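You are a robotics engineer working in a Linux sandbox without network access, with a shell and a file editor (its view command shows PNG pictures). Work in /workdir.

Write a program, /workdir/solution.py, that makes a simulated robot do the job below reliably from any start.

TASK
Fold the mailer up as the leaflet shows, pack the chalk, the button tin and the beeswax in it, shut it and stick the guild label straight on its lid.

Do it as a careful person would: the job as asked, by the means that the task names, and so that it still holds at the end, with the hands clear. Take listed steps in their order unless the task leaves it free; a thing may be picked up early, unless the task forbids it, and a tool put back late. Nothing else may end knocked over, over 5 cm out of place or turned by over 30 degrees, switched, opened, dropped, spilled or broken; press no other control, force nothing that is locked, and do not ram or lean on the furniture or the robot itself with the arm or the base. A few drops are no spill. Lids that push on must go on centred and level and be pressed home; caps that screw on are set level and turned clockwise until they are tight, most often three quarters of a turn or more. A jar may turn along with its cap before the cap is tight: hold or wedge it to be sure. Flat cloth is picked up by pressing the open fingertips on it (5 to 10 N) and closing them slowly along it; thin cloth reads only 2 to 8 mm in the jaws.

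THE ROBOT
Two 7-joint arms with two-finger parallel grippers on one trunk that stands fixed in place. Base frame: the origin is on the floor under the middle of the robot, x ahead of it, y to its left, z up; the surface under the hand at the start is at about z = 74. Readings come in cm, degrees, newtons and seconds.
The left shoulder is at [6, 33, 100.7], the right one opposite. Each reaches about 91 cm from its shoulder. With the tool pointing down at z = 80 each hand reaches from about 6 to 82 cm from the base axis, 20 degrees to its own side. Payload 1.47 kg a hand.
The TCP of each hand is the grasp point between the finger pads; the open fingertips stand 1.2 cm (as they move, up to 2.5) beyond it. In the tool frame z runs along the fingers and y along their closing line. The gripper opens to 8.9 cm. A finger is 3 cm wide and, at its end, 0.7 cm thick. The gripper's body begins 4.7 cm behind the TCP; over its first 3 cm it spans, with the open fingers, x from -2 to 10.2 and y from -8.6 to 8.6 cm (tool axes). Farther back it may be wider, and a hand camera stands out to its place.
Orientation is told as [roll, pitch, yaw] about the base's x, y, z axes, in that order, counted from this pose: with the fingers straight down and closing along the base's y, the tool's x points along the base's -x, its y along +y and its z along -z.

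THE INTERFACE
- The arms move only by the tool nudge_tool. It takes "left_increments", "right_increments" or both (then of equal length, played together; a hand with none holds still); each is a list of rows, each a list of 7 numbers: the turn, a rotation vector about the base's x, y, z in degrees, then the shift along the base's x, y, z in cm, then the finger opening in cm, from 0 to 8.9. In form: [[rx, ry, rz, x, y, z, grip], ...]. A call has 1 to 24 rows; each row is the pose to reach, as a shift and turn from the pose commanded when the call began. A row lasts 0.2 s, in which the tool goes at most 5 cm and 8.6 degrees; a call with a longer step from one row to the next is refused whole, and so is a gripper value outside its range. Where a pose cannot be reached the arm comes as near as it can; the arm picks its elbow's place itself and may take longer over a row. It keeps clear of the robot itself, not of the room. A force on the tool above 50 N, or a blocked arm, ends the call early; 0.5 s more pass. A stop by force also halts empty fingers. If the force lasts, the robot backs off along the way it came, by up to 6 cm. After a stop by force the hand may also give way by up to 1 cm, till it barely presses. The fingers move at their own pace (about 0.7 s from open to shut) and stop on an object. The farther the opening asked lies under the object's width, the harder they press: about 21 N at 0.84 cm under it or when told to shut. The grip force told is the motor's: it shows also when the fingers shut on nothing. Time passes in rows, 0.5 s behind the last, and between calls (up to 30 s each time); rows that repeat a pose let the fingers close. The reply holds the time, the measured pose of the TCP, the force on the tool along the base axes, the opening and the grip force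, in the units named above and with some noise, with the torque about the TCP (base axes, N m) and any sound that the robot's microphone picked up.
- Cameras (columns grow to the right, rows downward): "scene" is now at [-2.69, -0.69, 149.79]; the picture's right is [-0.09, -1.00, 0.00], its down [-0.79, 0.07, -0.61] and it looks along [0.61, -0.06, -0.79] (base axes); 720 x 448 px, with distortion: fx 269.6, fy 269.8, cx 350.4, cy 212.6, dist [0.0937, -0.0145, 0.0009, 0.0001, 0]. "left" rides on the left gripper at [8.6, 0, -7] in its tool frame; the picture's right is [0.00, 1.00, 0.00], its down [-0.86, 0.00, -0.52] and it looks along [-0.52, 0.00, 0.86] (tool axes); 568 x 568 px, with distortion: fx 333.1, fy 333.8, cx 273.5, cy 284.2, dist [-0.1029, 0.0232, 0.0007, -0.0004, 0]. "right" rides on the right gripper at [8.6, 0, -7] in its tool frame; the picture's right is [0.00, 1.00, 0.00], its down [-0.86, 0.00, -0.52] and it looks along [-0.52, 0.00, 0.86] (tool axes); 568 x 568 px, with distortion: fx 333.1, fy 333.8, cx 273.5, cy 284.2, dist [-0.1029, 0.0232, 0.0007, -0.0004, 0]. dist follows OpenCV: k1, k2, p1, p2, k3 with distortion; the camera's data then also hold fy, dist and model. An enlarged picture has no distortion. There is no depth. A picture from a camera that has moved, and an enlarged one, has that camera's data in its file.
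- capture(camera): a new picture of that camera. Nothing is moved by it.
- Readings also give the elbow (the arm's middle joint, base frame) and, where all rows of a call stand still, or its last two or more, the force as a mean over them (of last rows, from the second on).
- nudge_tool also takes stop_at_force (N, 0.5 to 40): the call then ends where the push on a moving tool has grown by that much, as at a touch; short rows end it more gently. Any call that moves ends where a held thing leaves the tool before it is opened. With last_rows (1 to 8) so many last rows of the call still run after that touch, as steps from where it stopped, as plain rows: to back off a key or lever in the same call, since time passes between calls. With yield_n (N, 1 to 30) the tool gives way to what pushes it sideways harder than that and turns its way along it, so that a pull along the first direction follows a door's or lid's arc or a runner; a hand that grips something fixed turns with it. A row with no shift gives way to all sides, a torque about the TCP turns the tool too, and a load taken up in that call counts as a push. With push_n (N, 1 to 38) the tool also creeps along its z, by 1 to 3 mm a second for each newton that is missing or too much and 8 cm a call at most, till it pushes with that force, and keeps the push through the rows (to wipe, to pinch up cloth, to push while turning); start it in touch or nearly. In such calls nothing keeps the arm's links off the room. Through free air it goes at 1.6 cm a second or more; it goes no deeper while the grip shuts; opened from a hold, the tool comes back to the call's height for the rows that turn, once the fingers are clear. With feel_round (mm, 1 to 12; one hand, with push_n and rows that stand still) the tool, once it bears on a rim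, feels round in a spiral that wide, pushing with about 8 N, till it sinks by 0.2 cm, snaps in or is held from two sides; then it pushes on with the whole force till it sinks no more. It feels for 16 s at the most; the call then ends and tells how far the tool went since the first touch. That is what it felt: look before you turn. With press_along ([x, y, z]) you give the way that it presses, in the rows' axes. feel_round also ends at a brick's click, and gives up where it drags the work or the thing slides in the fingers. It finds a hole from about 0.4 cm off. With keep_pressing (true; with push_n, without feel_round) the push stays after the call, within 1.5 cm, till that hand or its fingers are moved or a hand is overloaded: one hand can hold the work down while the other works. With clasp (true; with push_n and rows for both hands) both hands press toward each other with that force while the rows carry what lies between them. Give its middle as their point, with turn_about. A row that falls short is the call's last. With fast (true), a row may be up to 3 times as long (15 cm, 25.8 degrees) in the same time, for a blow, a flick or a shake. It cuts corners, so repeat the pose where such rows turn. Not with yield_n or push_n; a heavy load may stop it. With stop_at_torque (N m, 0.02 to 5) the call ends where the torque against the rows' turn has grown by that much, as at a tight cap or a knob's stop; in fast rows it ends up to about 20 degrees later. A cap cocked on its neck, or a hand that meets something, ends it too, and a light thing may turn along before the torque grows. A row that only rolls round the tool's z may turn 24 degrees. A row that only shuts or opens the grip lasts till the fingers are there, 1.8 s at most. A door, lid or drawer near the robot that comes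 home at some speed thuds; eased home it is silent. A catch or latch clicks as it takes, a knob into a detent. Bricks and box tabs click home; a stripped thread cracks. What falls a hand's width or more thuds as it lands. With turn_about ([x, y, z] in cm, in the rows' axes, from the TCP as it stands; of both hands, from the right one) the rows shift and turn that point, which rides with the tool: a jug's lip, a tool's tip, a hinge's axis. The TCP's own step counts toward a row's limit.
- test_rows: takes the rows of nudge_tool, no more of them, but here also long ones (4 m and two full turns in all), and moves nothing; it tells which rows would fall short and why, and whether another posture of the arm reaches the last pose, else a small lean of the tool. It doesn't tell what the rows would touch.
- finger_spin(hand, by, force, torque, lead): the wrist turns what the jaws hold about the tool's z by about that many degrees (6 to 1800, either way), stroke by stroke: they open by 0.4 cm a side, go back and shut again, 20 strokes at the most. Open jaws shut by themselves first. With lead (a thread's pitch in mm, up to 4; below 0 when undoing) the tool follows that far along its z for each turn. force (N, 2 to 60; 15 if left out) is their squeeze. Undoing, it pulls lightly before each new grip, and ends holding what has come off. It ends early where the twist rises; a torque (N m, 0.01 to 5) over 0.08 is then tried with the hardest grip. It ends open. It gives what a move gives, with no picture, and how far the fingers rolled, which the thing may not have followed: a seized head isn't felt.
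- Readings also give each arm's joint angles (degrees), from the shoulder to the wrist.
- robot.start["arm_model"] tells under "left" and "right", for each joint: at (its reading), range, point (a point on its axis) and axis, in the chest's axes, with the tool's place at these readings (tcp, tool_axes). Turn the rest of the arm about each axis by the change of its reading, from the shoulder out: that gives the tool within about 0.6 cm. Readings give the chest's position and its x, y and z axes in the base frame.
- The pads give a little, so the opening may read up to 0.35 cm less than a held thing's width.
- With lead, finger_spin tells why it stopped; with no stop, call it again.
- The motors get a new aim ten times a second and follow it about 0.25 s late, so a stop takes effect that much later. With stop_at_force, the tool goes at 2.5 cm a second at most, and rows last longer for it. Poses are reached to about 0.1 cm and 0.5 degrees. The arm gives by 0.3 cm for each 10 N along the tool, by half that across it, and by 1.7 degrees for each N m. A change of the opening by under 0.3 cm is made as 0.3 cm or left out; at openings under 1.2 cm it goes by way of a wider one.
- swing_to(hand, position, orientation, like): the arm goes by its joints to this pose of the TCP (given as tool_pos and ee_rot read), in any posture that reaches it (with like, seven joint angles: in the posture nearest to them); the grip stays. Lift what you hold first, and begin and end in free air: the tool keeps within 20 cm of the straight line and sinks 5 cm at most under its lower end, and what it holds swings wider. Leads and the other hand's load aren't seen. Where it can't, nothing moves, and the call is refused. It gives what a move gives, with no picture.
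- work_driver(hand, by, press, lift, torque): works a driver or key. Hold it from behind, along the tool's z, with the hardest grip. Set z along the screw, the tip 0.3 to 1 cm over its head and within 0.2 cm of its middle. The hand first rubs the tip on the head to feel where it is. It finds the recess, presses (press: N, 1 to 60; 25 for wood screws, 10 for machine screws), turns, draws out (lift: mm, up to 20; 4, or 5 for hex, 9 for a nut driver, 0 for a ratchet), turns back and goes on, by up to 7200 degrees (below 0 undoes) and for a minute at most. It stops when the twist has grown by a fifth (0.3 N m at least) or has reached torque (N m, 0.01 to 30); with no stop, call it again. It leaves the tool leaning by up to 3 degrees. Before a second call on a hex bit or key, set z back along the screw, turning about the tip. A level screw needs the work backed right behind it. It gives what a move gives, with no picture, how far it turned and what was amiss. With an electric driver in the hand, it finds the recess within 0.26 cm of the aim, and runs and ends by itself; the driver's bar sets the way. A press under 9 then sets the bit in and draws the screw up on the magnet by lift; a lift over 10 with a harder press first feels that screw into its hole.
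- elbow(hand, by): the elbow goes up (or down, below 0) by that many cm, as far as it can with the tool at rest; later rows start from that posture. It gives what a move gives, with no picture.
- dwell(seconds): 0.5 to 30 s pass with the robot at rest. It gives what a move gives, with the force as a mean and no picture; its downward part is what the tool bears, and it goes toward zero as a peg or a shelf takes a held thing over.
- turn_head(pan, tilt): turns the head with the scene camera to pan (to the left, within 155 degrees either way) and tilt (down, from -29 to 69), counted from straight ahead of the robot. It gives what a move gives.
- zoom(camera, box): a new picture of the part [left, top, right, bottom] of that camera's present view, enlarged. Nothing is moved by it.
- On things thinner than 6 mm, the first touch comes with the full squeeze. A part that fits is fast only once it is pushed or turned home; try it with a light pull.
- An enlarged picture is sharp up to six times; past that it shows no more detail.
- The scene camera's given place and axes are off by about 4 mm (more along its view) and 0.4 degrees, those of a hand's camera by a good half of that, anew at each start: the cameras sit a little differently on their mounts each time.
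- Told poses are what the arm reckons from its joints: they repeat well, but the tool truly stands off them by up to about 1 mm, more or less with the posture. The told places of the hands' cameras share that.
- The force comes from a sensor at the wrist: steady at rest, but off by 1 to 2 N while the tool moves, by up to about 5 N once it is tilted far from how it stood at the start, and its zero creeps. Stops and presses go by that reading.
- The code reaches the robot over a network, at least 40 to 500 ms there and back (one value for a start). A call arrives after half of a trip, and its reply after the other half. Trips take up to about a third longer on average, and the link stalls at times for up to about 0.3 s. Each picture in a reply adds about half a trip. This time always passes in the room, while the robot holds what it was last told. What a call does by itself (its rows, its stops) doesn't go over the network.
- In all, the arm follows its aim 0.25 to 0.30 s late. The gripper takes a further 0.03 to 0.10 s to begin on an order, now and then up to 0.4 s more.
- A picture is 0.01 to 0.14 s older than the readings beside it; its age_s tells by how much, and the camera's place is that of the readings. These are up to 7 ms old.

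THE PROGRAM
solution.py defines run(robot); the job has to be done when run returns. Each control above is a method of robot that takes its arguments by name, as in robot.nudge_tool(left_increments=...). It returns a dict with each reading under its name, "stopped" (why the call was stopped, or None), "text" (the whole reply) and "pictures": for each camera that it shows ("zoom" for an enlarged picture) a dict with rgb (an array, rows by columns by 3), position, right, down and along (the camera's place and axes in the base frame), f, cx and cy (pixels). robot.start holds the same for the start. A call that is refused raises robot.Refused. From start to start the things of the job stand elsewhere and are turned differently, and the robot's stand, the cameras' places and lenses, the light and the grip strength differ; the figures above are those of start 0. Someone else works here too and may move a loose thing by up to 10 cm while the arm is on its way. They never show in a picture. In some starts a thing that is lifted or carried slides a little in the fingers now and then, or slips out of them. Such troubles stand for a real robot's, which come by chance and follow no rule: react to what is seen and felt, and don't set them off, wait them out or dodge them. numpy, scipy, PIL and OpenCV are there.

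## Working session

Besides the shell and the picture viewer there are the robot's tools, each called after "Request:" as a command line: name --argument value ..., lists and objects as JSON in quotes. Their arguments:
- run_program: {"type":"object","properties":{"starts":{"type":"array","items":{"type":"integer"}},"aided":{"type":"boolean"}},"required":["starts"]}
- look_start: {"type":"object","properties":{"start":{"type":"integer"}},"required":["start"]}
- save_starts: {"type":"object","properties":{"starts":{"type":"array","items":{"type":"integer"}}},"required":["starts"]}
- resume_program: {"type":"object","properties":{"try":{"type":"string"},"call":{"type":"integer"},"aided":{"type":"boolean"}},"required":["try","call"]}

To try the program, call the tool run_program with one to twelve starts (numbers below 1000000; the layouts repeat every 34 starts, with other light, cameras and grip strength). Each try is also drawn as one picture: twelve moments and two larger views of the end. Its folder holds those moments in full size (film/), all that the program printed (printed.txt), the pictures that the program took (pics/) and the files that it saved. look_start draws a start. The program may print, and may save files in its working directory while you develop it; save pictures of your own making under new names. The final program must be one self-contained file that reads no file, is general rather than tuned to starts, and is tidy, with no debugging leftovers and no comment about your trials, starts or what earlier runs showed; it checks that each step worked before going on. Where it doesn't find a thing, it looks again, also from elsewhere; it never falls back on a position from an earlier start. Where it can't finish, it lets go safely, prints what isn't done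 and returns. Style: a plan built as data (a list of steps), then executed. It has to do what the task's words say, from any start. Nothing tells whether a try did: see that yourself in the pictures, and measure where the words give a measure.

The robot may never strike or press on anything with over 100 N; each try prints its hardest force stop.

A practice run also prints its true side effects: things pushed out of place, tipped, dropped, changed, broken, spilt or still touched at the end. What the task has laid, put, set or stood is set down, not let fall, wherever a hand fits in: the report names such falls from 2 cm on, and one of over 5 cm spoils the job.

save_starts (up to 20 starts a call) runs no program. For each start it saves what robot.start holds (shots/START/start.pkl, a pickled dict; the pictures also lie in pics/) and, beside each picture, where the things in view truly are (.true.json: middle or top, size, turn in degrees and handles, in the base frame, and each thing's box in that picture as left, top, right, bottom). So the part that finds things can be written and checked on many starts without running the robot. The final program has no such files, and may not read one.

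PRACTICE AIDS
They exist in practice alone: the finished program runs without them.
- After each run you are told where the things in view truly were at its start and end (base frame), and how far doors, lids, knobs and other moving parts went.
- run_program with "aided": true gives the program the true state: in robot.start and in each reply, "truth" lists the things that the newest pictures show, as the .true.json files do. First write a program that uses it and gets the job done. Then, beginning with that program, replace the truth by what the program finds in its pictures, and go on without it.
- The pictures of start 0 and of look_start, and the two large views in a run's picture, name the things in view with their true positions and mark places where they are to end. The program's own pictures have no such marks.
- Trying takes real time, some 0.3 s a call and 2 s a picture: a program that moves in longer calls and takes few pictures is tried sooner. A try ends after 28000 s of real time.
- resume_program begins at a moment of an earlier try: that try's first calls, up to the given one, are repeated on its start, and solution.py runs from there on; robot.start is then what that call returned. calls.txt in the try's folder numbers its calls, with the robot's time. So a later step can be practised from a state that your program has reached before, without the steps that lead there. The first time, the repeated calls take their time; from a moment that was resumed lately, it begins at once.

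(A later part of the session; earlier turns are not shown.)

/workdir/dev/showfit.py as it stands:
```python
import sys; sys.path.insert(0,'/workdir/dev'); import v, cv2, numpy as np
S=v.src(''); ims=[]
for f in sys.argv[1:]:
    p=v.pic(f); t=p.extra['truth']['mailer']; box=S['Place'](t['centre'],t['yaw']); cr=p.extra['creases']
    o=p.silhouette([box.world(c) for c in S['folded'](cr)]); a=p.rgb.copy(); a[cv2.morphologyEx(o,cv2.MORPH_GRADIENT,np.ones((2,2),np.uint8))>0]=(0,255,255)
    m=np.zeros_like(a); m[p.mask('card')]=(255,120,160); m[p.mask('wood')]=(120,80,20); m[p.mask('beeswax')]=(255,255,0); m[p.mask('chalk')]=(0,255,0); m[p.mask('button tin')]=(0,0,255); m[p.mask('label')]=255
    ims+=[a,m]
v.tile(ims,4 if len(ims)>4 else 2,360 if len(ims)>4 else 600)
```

```bash
cd /workdir && dev/lg 075_start103 5 6 | cut -c1-190 | grep -v "let_go\|bend_ear:[34]"
```

```text
== 5 fold the right ears in call 150
151 t253 sw hold_lid:4 l(12.65,8.91,26.60) w0.00
152 t255 hold_lid:4 l(13.02,8.98,27.05) w7.01
153 t256 sw hold_lid:4 r(22.03,-0.02,13.99) F(0,1,0) w4.00
154 t257 hold_lid:4 r(22.01,-0.02,13.95) F(0,1,0) w0.00
155 t259 hold_lid:5 l(5.81,7.31,15.14) w7.01 lbe=-5
156 t260 hold_lid:6 l(6.20,7.40,15.60) w0.28
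157 t261 hold_lid:7 l(5.83,8.55,14.90) F(0,-1,1) w0.28 bw=76
 see mailer: err [-0.07 -0.03] 0.2 [48.33 1.47] -88.8 {'back': 78} misfit 0.0 |
159 t264 fold_right_ears:10 r(13.44,-9.00,2.05) F(0,1,-1) w0.00
160 t266 bend_ear:2 r(7.30,-3.08,2.11) F(0,1,0) w0.00 rfe=144
163 t273 fold_right_ears:12 r(17.03,-2.01,6.97) F(0,1,0) w0.00
164 t275 fold_right_ears:10 r(13.38,8.97,1.79) F(0,1,0) w0.00
165 t278 bend_ear:2 r(7.23,2.96,1.80) F(1,0,-1) w0.00 rbe=139
168 t284 fold_right_ears:12 r(16.97,1.94,6.97) F(0,1,-1) w0.00
169 t286 fold_right_ears:13 r(23.93,0.01,10.01) F(0,1,0) w0.00
 see mailer: err [ 0.05 -0.15] 0.3 [48.25 1.35] -88.7 {'back': 78} misfit 0.0 |
== 6 roll the right wall in and lock it call 170
 MOVED mailer [48.2, 1.5, 74.2] -89.0 > [48.1, 3.6, 78.5] -90.0
171 t288 lock_right_wall:4 l(5.84,8.81,21.37) w0.31 r(24.99,-2.98,1.40) F(0,1,-1) w0.00 bw=70
172 t289 lock_right_wall:5 r(21.60,-3.00,1.42) w0.00
 MOVED mailer [48.1, 3.6, 78.5] -90.0 > [47.2, 1.6, 74.2] -89.0
173 t292 lock_right_wall:6 l(5.89,7.97,15.77) F(2,1,8) w0.31 bw=75 lid=2
174 t293 lock_right_wall:9 l(5.91,5.59,16.11) F(2,1,13) w0.31 bw=80 lid=8
175 t298 raise_outer_wall:8 r(11.02,2.28,11.39) w0.00
176 t300 roll_inner_wall:7 r(10.40,2.33,11.12) F(0,1,0) w5.61
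177 t303 roll_inner_wall:8 r(7.26,2.30,6.28) w5.61
178 t306 roll_inner_wall:9 r(7.87,2.14,1.71) F(0,1,-1) w3.19 rbe=83
179 t307 roll_inner_wall:11 r(9.01,2.32,1.62) F(0,1,0) w0.68 rbe=85
180 t308 lock_right_wall:12 l(5.88,5.42,16.14) F(1,1,11) w0.31
181 t309 lock_right_wall:13 l(5.65,5.14,15.19) w4.99 bw=83
182 t312 lock_right_wall:14 l(4.00,-5.72,3.39) F(0,-1,0) w4.43 bw=80 rbe=83
183 t313 lock_right_wall:15 l(3.96,-5.81,3.32) F(-1,-1,0) w0.31 fw=80 rbe=81
184 t315 lock_right_wall:16 l(3.98,-5.26,3.31) F(-2,-1,0) w0.31 fw=88
185 t317 seat_tab:4 r(8.98,2.21,2.02) F(1,0,0) w0.93 bw=78 rbe=78
   chain 0.4 1.2 1.1 tab a=22.35 z=0.50 fw=87.7 bw=77.9 box [-0.75 -0.13 0.2 ] -0.3
186 t318 press_wall:3 r(8.94,2.29,1.68) w0.93
187 t319 press_wall:3 r(8.90,2.27,1.44) F(1,-1,5) w0.93
188 t320 press_wall:3 r(8.86,2.29,1.37) F(1,-2,12) w0.93
189 t321 press_wall:3 r(8.85,2.30,1.34) F(1,-1,16) w0.93
190 t322 press_wall:3 r(8.80,2.30,1.28) F(2,-2,21) w0.93 fw=90
191 t323 press_wall:3 r(8.76,2.33,1.25) F(2,-4,26) w0.93
192 t325 press_wall:6 r(8.90,2.34,2.10) w0.93 fw=87
193 t327 seat_tab:4 r(8.91,2.38,2.11) F(0,1,0) w0.81
   chain 0.5 1.1 1.1 tab a=22.35 z=0.51 fw=87.5 bw=76.9 box [-0.85 -0.03 0.2 ] -0.3
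194 t328 press_wall:3 r(8.91,2.35,1.73) w0.81
195 t329 press_wall:3 r(8.87,2.34,1.43) F(1,0,3) w0.81 fw=89
196 t330 press_wall:3 r(8.83,2.35,1.37) F(2,-1,9) w0.81
197 t331 press_wall:3 r(8.81,2.37,1.36) F(1,-1,14) w0.81
198 t332 press_wall:3 r(8.79,2.37,1.31) F(1,-2,20) w0.81
199 t332 press_wall:3 r(8.72,2.42,1.24) F(2,-3,27) w0.81
200 t334 press_wall:6 r(8.88,2.27,2.07) w0.81 bw=76 fw=87
201 t336 seat_tab:4 r(8.93,2.33,2.08) F(-1,0,-1) w0.71 fw=89
   chain 0.7 1.1 1.1 tab a=22.35 z=0.55 fw=88.7 bw=74.8 box [-0.75 -0.03 0.4 ] -0.3
202 t336 press_wall:3 r(8.91,2.29,1.78) F(-1,-1,2) w0.71
203 t338 press_wall:3 r(8.90,2.24,1.48) F(0,-1,5) w0.78 bw=78
204 t339 press_wall:3 r(8.92,2.27,1.41) F(-1,-1,12) w0.78
205 t340 press_wall:3 r(8.89,2.26,1.38) F(0,-3,19) w0.78
206 t340 press_wall:3 r(8.83,2.28,1.33) F(0,-4,24) w0.78
207 t341 press_wall:3 r(8.79,2.32,1.28) F(1,-5,29) w0.78
208 t343 press_wall:6 r(8.99,2.23,2.01) F(-2,0,-1) w0.78 fw=91
209 t344 seat_tab:4 r(8.87,2.37,2.13) w0.81 bw=74 fw=87
   chain 0.6 1.1 1.1 tab a=22.35 z=0.53 fw=87.4 bw=74.0 box [-0.85 -0.03 0.2 ] -0.3
210 t345 press_wall:3 r(8.88,2.31,1.73) w0.81
211 t346 press_wall:3 r(8.87,2.32,1.43) F(-1,0,6) w0.81 fw=89
212 t347 press_wall:3 r(8.83,2.30,1.38) F(-1,-1,13) w0.81
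213 t348 press_wall:3 r(8.82,2.31,1.33) F(-1,-2,19) w0.81
214 t349 press_wall:3 r(8.79,2.35,1.25) F(-1,-3,25) w0.81
215 t350 press_wall:3 r(8.75,2.38,1.22) F(-1,-5,31) w0.81
216 t351 press_wall:6 r(8.92,2.25,1.99) w0.81 fw=87
217 t352 seat_tab:8 r(8.94,2.38,2.52) w3.47
   chain 0.8 1.1 1.1 tab a=22.35 z=0.57 fw=87.4 bw=73.5 box [-0.85 -0.03 0.2 ] -0.3
218 t354 lock_right_wall:18 l(3.90,-5.24,3.23) w4.50 fw=83
219 t356 lock_right_wall:19 l(20.00,-6.03,14.02) F(0,-1,0) w4.50 r(15.99,-4.02,14.00) w3.47
 see mailer: err [ 0.05 -0.2 ] 0.7 [48.25 2. ] -88.3 {'lid': -34} misfit 82.3 |
 see mailer: err [ 0.05 -0.2 ] 0.7 [48.25 2. ] -88.3 {'lid': -24} misfit 86.8 |
 see mailer: err [ 0.1 -0.2] 0.9 [48.3 2. ] -88.1 {'lid': -34} misfit 77.5 |
 !! TROUBLE the mailer has not taken the shape it should have
 !! TROUBLE the mailer has not taken the shape it should have
 see mailer: err [ 0.05 -0.18] 0.7 [48.25 2.02] -88.3 {'back': 76} misfit 0.0 |
232 t369 sw hold_lid:4 l(12.92,11.93,26.32) F(0,0,1) w6.48
233 t370 hold_lid:4 l(13.02,11.96,26.45) F(0,0,1) w7.01
234 t373 sw hold_lid:4 r(22.12,0.09,14.21) w5.49
235 t374 hold_lid:4 r(22.00,0.01,14.03) w0.00
236 t376 hold_lid:5 l(5.79,8.91,14.84) F(0,0,1) w7.01
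237 t377 hold_lid:6 l(6.17,9.06,15.29) w0.28
238 t378 hold_lid:7 l(5.79,8.57,14.95) F(-1,0,2) w0.28 bw=76
 see mailer: err [ 0.05 -0.18] 0.1 [48.15 2.02] -87.9 {'back': 78} misfit 0.0 |
 MOVED mailer [48.1, 2.2, 74.2] -88.0 > [48.2, 2.3, 80.0] -88.0
240 t380 lock_right_wall:4 l(5.86,8.77,21.28) w0.31 r(24.96,-2.94,1.40) F(0,1,0) w0.00 bw=71
241 t381 lock_right_wall:5 r(21.56,-2.95,1.42) w0.00
 MOVED mailer [48.2, 2.2, 80.0] -88.0 > [48.0, 2.2, 74.3] -88.0
242 t384 lock_right_wall:6 l(5.79,7.81,15.28) w0.28 bw=79 riw=4 row=10 rwt=5
243 t385 lock_right_wall:9 l(5.82,5.19,15.37) F(0,1,4) w0.28 bw=88 lid=2
244 t390 raise_outer_wall:8 r(11.07,2.32,11.36) F(1,0,0) w0.00 rbe=88 rfe=88 row=83
245 t392 roll_inner_wall:7 r(10.38,2.41,11.25) F(0,0,2) w5.61 riw=11 row=89 rwt=19
246 t395 roll_inner_wall:8 r(7.26,2.32,6.11) F(1,1,3) w5.64 rbe=90 rfe=90 riw=40 rwt=64
247 t398 roll_inner_wall:9 r(7.86,2.16,1.57) F(0,1,1) w3.25 riw=93
248 t399 roll_inner_wall:11 r(8.96,2.25,1.32) F(-1,0,0) w0.93 riw=116
249 t400 lock_right_wall:12 l(5.76,5.18,15.37) F(0,0,1) w0.28
250 t401 lock_right_wall:13 l(5.70,5.19,15.22) F(0,0,1) w5.05
251 t404 lock_right_wall:14 l(4.03,-5.73,3.30) F(0,-1,0) w4.43 fw=80
252 t406 lock_right_wall:15 l(4.05,-5.77,3.39) F(-1,-2,0) w0.28
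253 t408 lock_right_wall:16 l(4.03,-5.28,3.35) F(-2,-3,0) w0.31 fw=88
254 t410 seat_tab:4 r(8.98,2.45,2.22) F(-1,3,3) w0.93 bw=84 fw=91 riw=118 rwt=62
   chain 90.3 61.8 117.8 tab a=8.68 z=0.32 fw=91.4 bw=84.2 box [-0.08 -0.05 0.5 ] -1.1
255 t411 press_wall:3 r(8.95,2.51,2.14) F(-1,3,9) w0.93 riw=114 rwt=66
256 t412 press_wall:3 r(8.94,2.56,2.07) F(0,1,16) w0.93
257 t413 press_wall:3 r(8.93,2.64,1.89) F(-4,3,18) w0.96 riw=103 rwt=78
258 t414 press_wall:3 r(8.94,2.71,1.74) F(0,3,22) w0.96 bw=88 riw=91 rwt=89 >> heard: click
259 t415 press_wall:3 r(8.93,2.75,1.68) F(1,3,25) w0.96 fw=89 riw=88 rwt=92
260 t416 press_wall:6 r(9.13,2.49,2.11) F(-1,4,0) w0.96
261 t417 seat_tab:8 r(9.01,2.38,2.58) w3.53
   chain 89.5 90.9 88.4 tab a=8.57 z=0.01 fw=90.5 bw=88.4 box [-0.17 0.06 0.5 ] -0.1
262 t418 lock_right_wall:18 l(3.90,-5.19,3.25) F(0,0,1) w4.50
263 t420 lock_right_wall:19 l(20.00,-5.99,14.00) F(0,-1,0) w4.50 r(16.09,-3.96,14.09) F(0,0,1) w3.53
 see mailer: err [ 0.  -0.13] -0.1 [48.1  2.07] -88.1 {'lid': 0} misfit 0.0 |
```

```bash
cd /workdir && for s in 105 112 114 118; do echo "#### $s"; dev/lg 075_start$s 9 11 | grep -B7 -A12 'TROUBLE.*left the fingers' | grep -v "let_go" | cut -c1-200 | sed -E 's/ [a-z]{2,3}=-?[0-9]+//g'; done
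```

```text
#### 105
235 t405 pick_up:11 l(27.78,21.73,6.84) F(1,1,0) w7.03
 see button tin: err [ 0.2 -0.3] -0.0
237 t406 pick_up:21 l(27.35,22.10,3.40) F(1,1,0) w7.03
238 t408 pick_up:22 l(27.43,22.10,0.83) F(1,1,0) w7.03
239 t410 pick_up:23 l(27.24,21.97,1.36) F(1,1,0) w4.49
 MOVED button tin [67.0, 29.0, 75.1] 147.0 > [60.9, 28.3, 74.8] 141.0
240 t412 carry:10 l(25.46,3.61,3.45) F(1,1,0) w3.79 >> stopped in row 6 (left hand): the held thing left the tool; the commanded pose is now the measured one
 !! TROUBLE the button tin has left the fingers
 !! TROUBLE the button tin has left the fingers
 see mailer: err [-0.02 -0.03] 0.4 [45.18 1.47] -89.6 {'lid': 2} misfit 0.0 |
 see button tin: None
251 t423 sw pick_up:10 l(27.39,22.22,12.57) F(1,1,0) w5.81
252 t424 pick_up:10 l(27.34,22.11,12.80) F(1,1,0) w7.01
253 t425 pick_up:11 l(27.34,22.12,6.96) F(1,1,0) w7.01
 see button tin: err [ 0.1 -0.2] -0.0
255 t426 pick_up:28 l(27.34,22.07,12.82) F(1,1,0) w7.01
256 t428 sw pick_up:10 l(26.53,15.97,12.84) F(1,1,0) w7.01
--
288 t474 pick_up:11 l(31.80,7.11,6.83) F(0,1,0) w6.24
 see chalk: err [ 0.15 -0.3 ] 0.2
290 t476 pick_up:21 l(31.54,7.68,3.46) w6.24
291 t478 pick_up:22 l(31.53,7.60,0.83) F(0,1,0) w6.24
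292 t480 pick_up:23 l(31.43,7.57,1.27) w3.79
 MOVED chalk [53.7, 34.2, 75.2] -132.0 > [44.2, 14.2, 74.8] -178.0
293 t483 carry:10 l(8.43,-2.23,10.86) F(0,1,0) w3.00 >> heard: thud stopped in row 15 (left hand): the held thing left the tool; the commanded pose is now the measured one
 !! TROUBLE the chalk has left the fingers
 !! TROUBLE the chalk has left the fingers
 see mailer: err [-0.02 -0.03] 0.6 [45.18 1.47] -89.4 {'lid': 2} misfit 0.0 |
 see chalk: None
304 t497 sw pick_up:10 l(31.55,7.75,12.58) F(0,1,0) w4.99
305 t498 pick_up:10 l(31.51,7.73,12.88) w6.19
306 t499 pick_up:11 l(31.49,7.75,6.94) F(0,1,0) w6.19
 see chalk: None
308 t500 hands_aside:5 l(31.50,7.71,13.84) F(0,1,0) w6.19
309 t502 sw hands_aside:6 l(42.65,-10.75,28.97) w6.19
#### 112
216 t412 pick_up:11 l(34.52,4.07,6.80) F(0,1,1) w7.03
 see button tin: err [0.  0.15] 0.0
218 t414 pick_up:21 l(34.87,4.06,3.46) F(0,1,1) w7.00
219 t416 pick_up:22 l(34.81,4.01,0.87) F(0,1,1) w7.00
220 t417 pick_up:23 l(34.67,3.93,1.38) w4.58
 MOVED button tin [48.7, 36.1, 75.1] -14.0 > [46.1, 31.5, 74.8] -17.0
221 t420 carry:10 l(25.35,-0.83,3.50) F(-1,1,1) w3.74 >> stopped in row 7 (left hand): the held thing left the tool; the commanded pose is now the measured one
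 !! TROUBLE the button tin has left the fingers
 !! TROUBLE the button tin has left the fingers
 see mailer: err [-0.05 -0.03] -0.8 [44.65 1.37] -90.8 {'lid': 3} misfit 0.0 |
 see button tin: None
232 t431 sw pick_up:10 l(34.99,3.87,12.57) F(0,1,0) w5.77
233 t432 pick_up:10 l(34.90,3.75,12.84) F(-1,1,1) w6.96
234 t434 pick_up:11 l(34.87,3.74,6.85) F(0,1,1) w6.96
 see button tin: err [0.1 0.2] -0.0
236 t435 pick_up:28 l(34.85,3.66,12.84) F(0,1,1) w6.96
237 t436 sw pick_up:10 l(30.30,1.04,12.87) F(-1,1,1) w6.96
#### 114
251 t499 pick_up:11 l(29.73,17.19,6.89) F(0,1,0) w7.04
 see button tin: err [ 0.05 -0.13] -0.0
253 t501 pick_up:21 l(30.03,18.00,3.70) F(0,1,1) w7.04
254 t503 pick_up:22 l(30.05,17.72,0.58) w7.04
255 t505 pick_up:23 l(29.88,17.63,1.34) F(0,1,-1) w4.60
 MOVED button tin [64.9, 33.4, 75.2] 164.0 > [59.2, 31.9, 74.8] 151.0
256 t507 carry:10 l(27.23,7.46,3.53) F(0,1,-1) w3.68 >> stopped in row 5 (left hand): the held thing left the tool; the commanded pose is now the measured one
 !! TROUBLE the button tin has left the fingers
 !! TROUBLE the button tin has left the fingers
 see mailer: err [-0.05 0.03] 0.6 [48.05 3.03] -88.4 {'lid': 4} misfit 0.0 |
 see button tin: None
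267 t521 sw pick_up:10 l(30.02,17.97,12.59) w5.68
268 t522 pick_up:10 l(29.95,17.86,12.88) F(0,1,0) w6.97
269 t523 pick_up:11 l(30.01,17.84,6.94) F(0,1,0) w6.99
 see button tin: err [ 0.08 -0.05] -0.0
271 t526 pick_up:28 l(29.95,17.85,12.89) F(0,1,0) w6.97
272 t529 sw pick_up:10 l(28.53,12.04,12.84) F(0,1,0) w6.97
#### 118
216 t370 pick_up:11 l(32.96,18.13,6.81) F(-1,0,0) w6.15
 see chalk: err [ 0.13 -0.05] 0.5
218 t371 pick_up:21 l(32.88,18.12,3.57) w6.15
219 t373 pick_up:22 l(32.89,18.09,0.91) F(-1,0,0) w6.15
220 t375 pick_up:23 l(32.79,18.04,1.28) w3.85
 MOVED chalk [65.5, 34.9, 75.2] 61.0 > [59.5, 32.5, 74.8] 46.0
221 t377 carry:10 l(27.79,5.45,3.48) F(-1,0,0) w3.05 >> stopped in row 7 (left hand): the held thing left the tool; the commanded pose is now the measured one
 !! TROUBLE the chalk has left the fingers
 !! TROUBLE the chalk has left the fingers
 see mailer: err [-0.02 -0.03] -0.3 [45.28 1.67] -92.3 {'lid': 2} misfit 0.0 |
 see chalk: None
232 t387 sw pick_up:10 l(32.87,18.06,12.59) w5.05
233 t388 pick_up:10 l(32.86,18.05,12.84) w6.25
234 t389 pick_up:11 l(32.89,18.08,6.96) w6.25
 see chalk: err [ 0.25 -0.1 ] -0.2
236 t391 pick_up:28 l(32.86,17.96,12.81) w6.20
237 t392 sw pick_up:10 l(30.24,12.25,12.84) w6.25
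```

```bash
cd /workdir && dev/lg 075_start105 11 11 | grep -v "let_go" | cut -c1-200 | sed -E 's/ [a-z]{2,3}=-?[0-9]+//g' | sed -n '20,48p'; echo; dev/lg 075_start114 1 1 | grep -B12 -A8 TROUBLE | grep -v let_go | cut -c1-170;  echo; dev/lg 075_start117 1 1 | grep -B8 -A3 TROUBLE | grep -v let_go | cut -c1-200; dev/lg 075_start118 16 17 | grep -v let_go | cut -c1-200 | sed -E 's/ [a-z]{2,3}=-?[0-9]+//g' | tail -32
```

```text
308 t500 hands_aside:5 l(31.50,7.71,13.84) F(0,1,0) w6.19
309 t502 sw hands_aside:6 l(42.65,-10.75,28.97) w6.19
310 t503 hands_aside:5 r(25.38,-12.16,30.30) F(1,0,0) w7.44
311 t505 sw hands_aside:6 r(45.37,-11.61,29.31) w7.44
 see chalk: err [-0.03 0.1 ] -1.2
313 t510 sw pick_up:10 l(12.78,-0.86,12.80) F(0,1,0) w6.19
314 t511 pick_up:11 l(12.83,-0.85,6.88) F(0,1,0) w6.19
 see chalk: err [-1.08 -0.75] 85.4
316 t513 pick_up:28 l(12.81,-0.86,12.89) w6.19
317 t516 sw pick_up:10 l(11.96,-1.92,13.26) F(-2,-1,-2) w6.19
318 t518 pick_up:11 l(11.94,-1.88,7.22) F(-2,-1,-2) w6.19
 see chalk: err [ 0.15 -0.03] 0.2
320 t519 pick_up:28 l(12.01,-1.98,13.21) F(-2,-1,-2) w6.19
321 t523 sw pick_up:10 l(12.68,-0.77,12.84) w6.19
322 t524 pick_up:11 l(12.69,-0.71,6.85) F(0,1,0) w6.19
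 see chalk: err [-1.58 -0.7 ] 80.5
324 t526 pick_up:28 l(12.69,-0.73,12.88) F(0,1,0) w6.19
325 t530 sw pick_up:10 l(12.05,-2.42,13.27) F(-2,-1,-2) w6.19
326 t531 pick_up:11 l(12.03,-2.45,7.18) F(-2,-1,-2) w6.19
 see chalk: err [ 0.2 -0.07] -0.5
328 t532 pick_up:28 l(12.12,-2.43,13.28) F(-2,-1,-2) w6.19
 !! TROUBLE the chalk could not be taken
 !! TROUBLE the chalk could not be taken
 see mailer: err [-0.02 -0.03] 0.2 [45.18 1.47] -89.8 {'lid': 2} misfit 0.0 |
 see chalk: None
335 t542 sw pick_up:10 l(12.62,-0.80,13.42) F(0,1,0) w8.21
336 t543 pick_up:10 l(12.63,-0.73,12.85) F(0,1,0) w6.19
337 t544 pick_up:11 l(12.65,-0.73,6.88) w6.19
 see chalk: err [-3.25 0.05] 1.4

20 t45 pick_up:11 l(18.83,18.36,6.88) w6.21
 see chalk: err [ 0.18 -0.1 ] -0.2
 MOVED chalk [78.1, 15.3, 74.8] 148.0 > [81.1, 21.3, 74.8] 148.0
22 t48 pick_up:21 l(18.69,19.47,3.57) w6.21
23 t50 pick_up:22 l(18.65,19.44,0.83) w6.21
24 t53 pick_up:23 l(18.76,19.30,1.27) w2.97
25 t54 pick_up:27 l(18.76,19.30,1.27) w6.16
26 t56 pick_up:28 l(18.70,19.41,12.94) w6.16
27 t57 sw pick_up:10 l(18.76,19.49,13.07) w6.16
28 t59 pick_up:11 l(18.68,19.44,7.09) w6.16
 see chalk: err [ 0.2 -0.13] -0.2
30 t61 pick_up:28 l(18.73,19.35,13.00) F(0,0,-1) w6.16
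 !! TROUBLE the chalk is out of reach
 !! TROUBLE the chalk is out of reach
35 t68 hands_aside:5 l(27.12,15.49,19.69) w8.17
36 t71 sw hands_aside:6 l(42.41,-27.79,29.46) w8.17
 see mailer: err [-0.08 -0.02] 0.6 [56.82 -1.22] -96.4 {} misfit 1.0 |
 see button tin: err [-0.5 -0.35] -0.0
 see beeswax: err [-0.6 -0.6] 3.0
 see chalk: err [-1.1 -0.27] -1.0
38 t78 sw pick_up:10 l(24.76,20.34,13.50) w8.17
39 t80 pick_up:10 l(24.66,20.58,12.99) w6.16

 see button tin: err [-0.3  0.25] -0.0
 see beeswax: err [-0.1 0.4] -7.0
 see chalk: err [-0.6  0.27] -2.9
48 t102 sw slide_mailer:25 l(17.12,7.51,13.00) w0.00
49 t106 sw slide_mailer:25 r(17.15,-7.53,13.49) w0.00
50 t107 slide_mailer:26 l(17.11,7.57,2.97) w0.00 r(17.20,-7.52,3.48) F(0,0,1) w0.00
 see mailer: err [-0.12 0.03] 0.8 [56.78 0.72] 1.8 {} misfit 0.3 |
52 t108 slide_mailer:30 l(17.19,7.64,0.57) w0.00 r(16.75,-7.68,0.28) w0.00 >> stopped in row 1 (right hand): the force on the tool passed its limit at 50 N (the readings are from after the stop); the 
 !! TROUBLE stopped in row 1 (right hand): the force on the tool passed its limit at 50 N (the readings are from
 !! TROUBLE stopped in row 1 (right hand): the force on the tool passed its limit at 50 N (the readings are from
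 REFUSED swing_to stick_label:7 it found no way there; nothing moved
 REFUSED swing_to stick_label:7 it found no way there; nothing moved
 REFUSED swing_to stick_label:7 it found no way there; nothing moved
 REFUSED swing_to stick_label:7 it found no way there; nothing moved
 REFUSED swing_to stick_label:7 it found no way there; nothing moved
341 t561 sw stick_label:7 r(4.14,2.36,14.81) w0.05
 REFUSED swing_to stick_label:7 it found no way there; nothing moved
 REFUSED swing_to stick_label:7 it found no way there; nothing moved
 REFUSED swing_to stick_label:7 it found no way there; nothing moved
 REFUSED swing_to stick_label:7 it found no way there; nothing moved
 REFUSED swing_to stick_label:7 it found no way there; nothing moved
342 t562 sw stick_label:7 r(2.15,0.90,16.06) w0.05
 REFUSED swing_to stick_label:7 it found no way there; nothing moved
 REFUSED swing_to stick_label:7 it found no way there; nothing moved
 REFUSED swing_to stick_label:7 it found no way there; nothing moved
 REFUSED swing_to stick_label:7 it found no way there; nothing moved
343 t564 sw stick_label:7 r(0.57,-1.75,17.06) w0.05
344 t567 sw stick_label:7 r(1.03,-4.85,15.99) w0.05
345 t568 stick_label:8 r(1.00,-0.62,9.47) w0.05
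346 t570 sw stick_label:9 l(15.90,3.99,19.94) w2.95
347 t571 stick_label:9 l(15.96,3.96,20.01) w0.00
348 t573 stick_label:10 l(5.02,3.45,14.96) w0.00
 see held label: err [ 0.31 -0.06] -0.4 [81.4, 84.7] box yaw -93.7 label -91.4 [1.19 0.31 0. ]
350 t574 stick_label:17 r(0.76,-0.76,9.49) w0.05
351 t576 stick_label:18 r(0.72,-0.76,7.19) w0.05
352 t577 stick_label:20 l(-1.00,2.34,7.59) w0.00
353 t579 stick_label:21 l(-1.05,2.35,6.76) F(2,-5,12) w0.00
354 t580 stick_label:22 r(0.73,-0.90,7.55) w0.80
355 t582 stick_label:23 r(0.62,-4.28,9.49) w0.80
356 t584 stick_label:24 r(0.62,-6.29,13.47) w0.80
357 t585 stick_label:25 r(18.63,-6.30,19.48) w0.80
358 t587 stick_label:26 l(2.01,0.04,9.03) F(-1,0,0) w0.00
```

```bash
cd /workdir && dev/lg 075_start118 16 17 | grep -v let_go | cut -c1-200 | sed -E 's/ [a-z]{2,3}=-?[0-9]+//g' | uniq -c | head -48 | cut -c5-; for d in runs/075_*; do echo -n "$(basename $d): $(grep -c REFUSED $d/log.txt) "; done; ls runs/075_start105/p3[012]*; python3 dev/showfit.py runs/075_start105/p315_pick_up.pkl
```

```text
  1 == 16 take the label call 309
  1 310 t520 hands_aside:5 l(22.00,-7.76,16.00) w2.95
  1 311 t521 sw hands_aside:6 l(41.80,-13.63,28.56) w2.95
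  1 312 t522 hands_aside:5 r(22.00,0.36,17.97) F(-1,0,0) w5.00
  1 313 t524 sw hands_aside:6 r(46.06,-8.28,28.74) w5.00
  1  see label: err [-0.4 0. ] -0.8
  1  see label: err [-0.45 -0.08] -0.9
  1 316 t528 face_label:11 r(46.08,-8.29,28.44) w2.52
  1 317 t534 sw face_label:12 r(35.81,13.05,14.95) w2.52
  1  see label: err [0.23 0.02] -0.4
  1 319 t537 feel_lip:2 L[ 0.04 -1.43 7.64] F[-0.4 -4.9 0.7] w1.25 lab[0. 0. 7.7] 0
  1 320 t538 feel_lip:6 L[ 0.03 -1.05 7.71] F[-0.2 0.3 0.1] w1.20 lab[0. 0. 7.8] 0
  1 321 t538 feel_lip:6 L[-0.  -0.8  7.74] F[-0.2 0.4 0.4] w1.20 lab[0.1 0. 7.9] 0
  1 322 t539 feel_lip:6 L[-0.  -0.71 7.74] F[-0.2 -0.  0.2] w1.20 lab[0.1 0. 7.9] 0
  1 323 t540 feel_lip:6 L[-0.  -0.61 7.73] F[-0.3 0.3 0. ] w1.20 lab[0.1 0. 7.9] 0
  1 324 t541 feel_lip:6 L[-0.02 -0.41 7.72] F[-0.1 0.2 0.1] w1.20 lab[0.1 0. 8. ] 0
  1 325 t542 feel_lip:6 L[ 0.05 -0.29 7.73] F[-0.4 -0.  0.3] w1.20 lab[0.1 0. 8. ] 0
  1 326 t542 feel_lip:6 L[ 0.03 -0.22 7.71] F[-0.2 -2.9 0.9] w1.25 lab[0.1 0. 8. ] 0
  1 327 t543 feel_lip:6 L[ 0.04 -0.22 7.71] F[ 0. -4.6 1.9] w1.25 lab[0.1 0. 8. ] 0
  1 328 t544 feel_lip:6 L[ 0.04 -0.22 7.71] F[ 0.3 -8.7 3.6] w1.25 lab[0.1 0. 8. ] 0
  1 329 t545 take_label:9 L[ 0.1 -0.79 7.56] F[-0.7 0.1 -0.2] w1.20 lab[0. 0. 7.9] 0
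  1 330 t547 take_label:12 L[ 0.04 -0.69 7.41] F[-1.9 -0.1 0.1] w0.12 lab[0.1 0. 8.1] 0
  1 331 t548 take_label:14 L[ 0.04 -0.79 7.45] F[-0.2 -2.6 0.3] w0.45 lab[0.2 0. 8.3] 0
  1 332 t550 take_label:15 L[ 0.03 -0.56 7.62] F[-0.7 -1.8 3. ] w0.12 lab[0.1 0.2 8.2] 0
  1 333 t550 take_label:16 L[ 0.04 -0.86 7.7 ] F[-0.1 1.  1. ] w0.07 lab[0.1 0. 8.3] 0
  1 334 t552 take_label:19 L[-0.05 -3.79 10.49] F[-0.3 0.2 0. ] w0.05 lab[-0. -3.1 10.1] 0
  1 335 t553 take_label:20 L[-1.000e-02 -5.800e+00 1.645e+01] F[ 0. -0.1 0.1] w0.05 lab[ 0. -5.1 16.1] 0
  1 == 17 stick the label on the lid call 335
  1  see mailer: err [-0.12 -0.05] -0.5 [45.08 1.45] -93.5 {'lid': 90} misfit 0.0 |
  4  REFUSED swing_to stick_label:7 it found no way there; nothing moved
  1 337 t556 sw stick_label:7 r(13.10,9.99,17.06) w0.05
  3  REFUSED swing_to stick_label:7 it found no way there; nothing moved
  1 338 t558 sw stick_label:7 r(5.89,5.91,17.71) w0.05
  4  REFUSED swing_to stick_label:7 it found no way there; nothing moved
  1  !! TROUBLE the right arm finds no way to its place
  1  see mailer: err [-0.12 -0.05] -0.8 [45.08 1.45] -93.8 {'lid': 90} misfit 0.0 |
  1  see mailer: err [-0.12 -0.05] -0.7 [45.08 1.45] -93.7 {'lid': 90} misfit 0.0 |
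  6  REFUSED swing_to stick_label:7 it found no way there; nothing moved
  1 341 t561 sw stick_label:7 r(4.14,2.36,14.81) w0.05
  5  REFUSED swing_to stick_label:7 it found no way there; nothing moved
  1 342 t562 sw stick_label:7 r(2.15,0.90,16.06) w0.05
  4  REFUSED swing_to stick_label:7 it found no way there; nothing moved
  1 343 t564 sw stick_label:7 r(0.57,-1.75,17.06) w0.05
  1 344 t567 sw stick_label:7 r(1.03,-4.85,15.99) w0.05
  1 345 t568 stick_label:8 r(1.00,-0.62,9.47) w0.05
  1 346 t570 sw stick_label:9 l(15.90,3.99,19.94) w2.95
  1 347 t571 stick_label:9 l(15.96,3.96,20.01) w0.00
  1 348 t573 stick_label:10 l(5.02,3.45,14.96) w0.00
075_start103: 7 075_start105: 0 075_start107: 7 075_start109: 8 075_start111: 5 075_start112: 5 075_start113: 5 075_start114: 6 075_start115: 10 075_start116: 6 075_start117: 8 075_start118: 26 runs/075_start105/p302_look.pkl
runs/075_start105/p303_lies_inside.pkl
runs/075_start105/p307_pick_up.pkl
runs/075_start105/p312_overview.pkl
runs/075_start105/p315_pick_up.pkl
runs/075_start105/p319_pick_up.pkl
runs/075_start105/p323_pick_up.pkl
runs/075_start105/p327_pick_up.pkl
```

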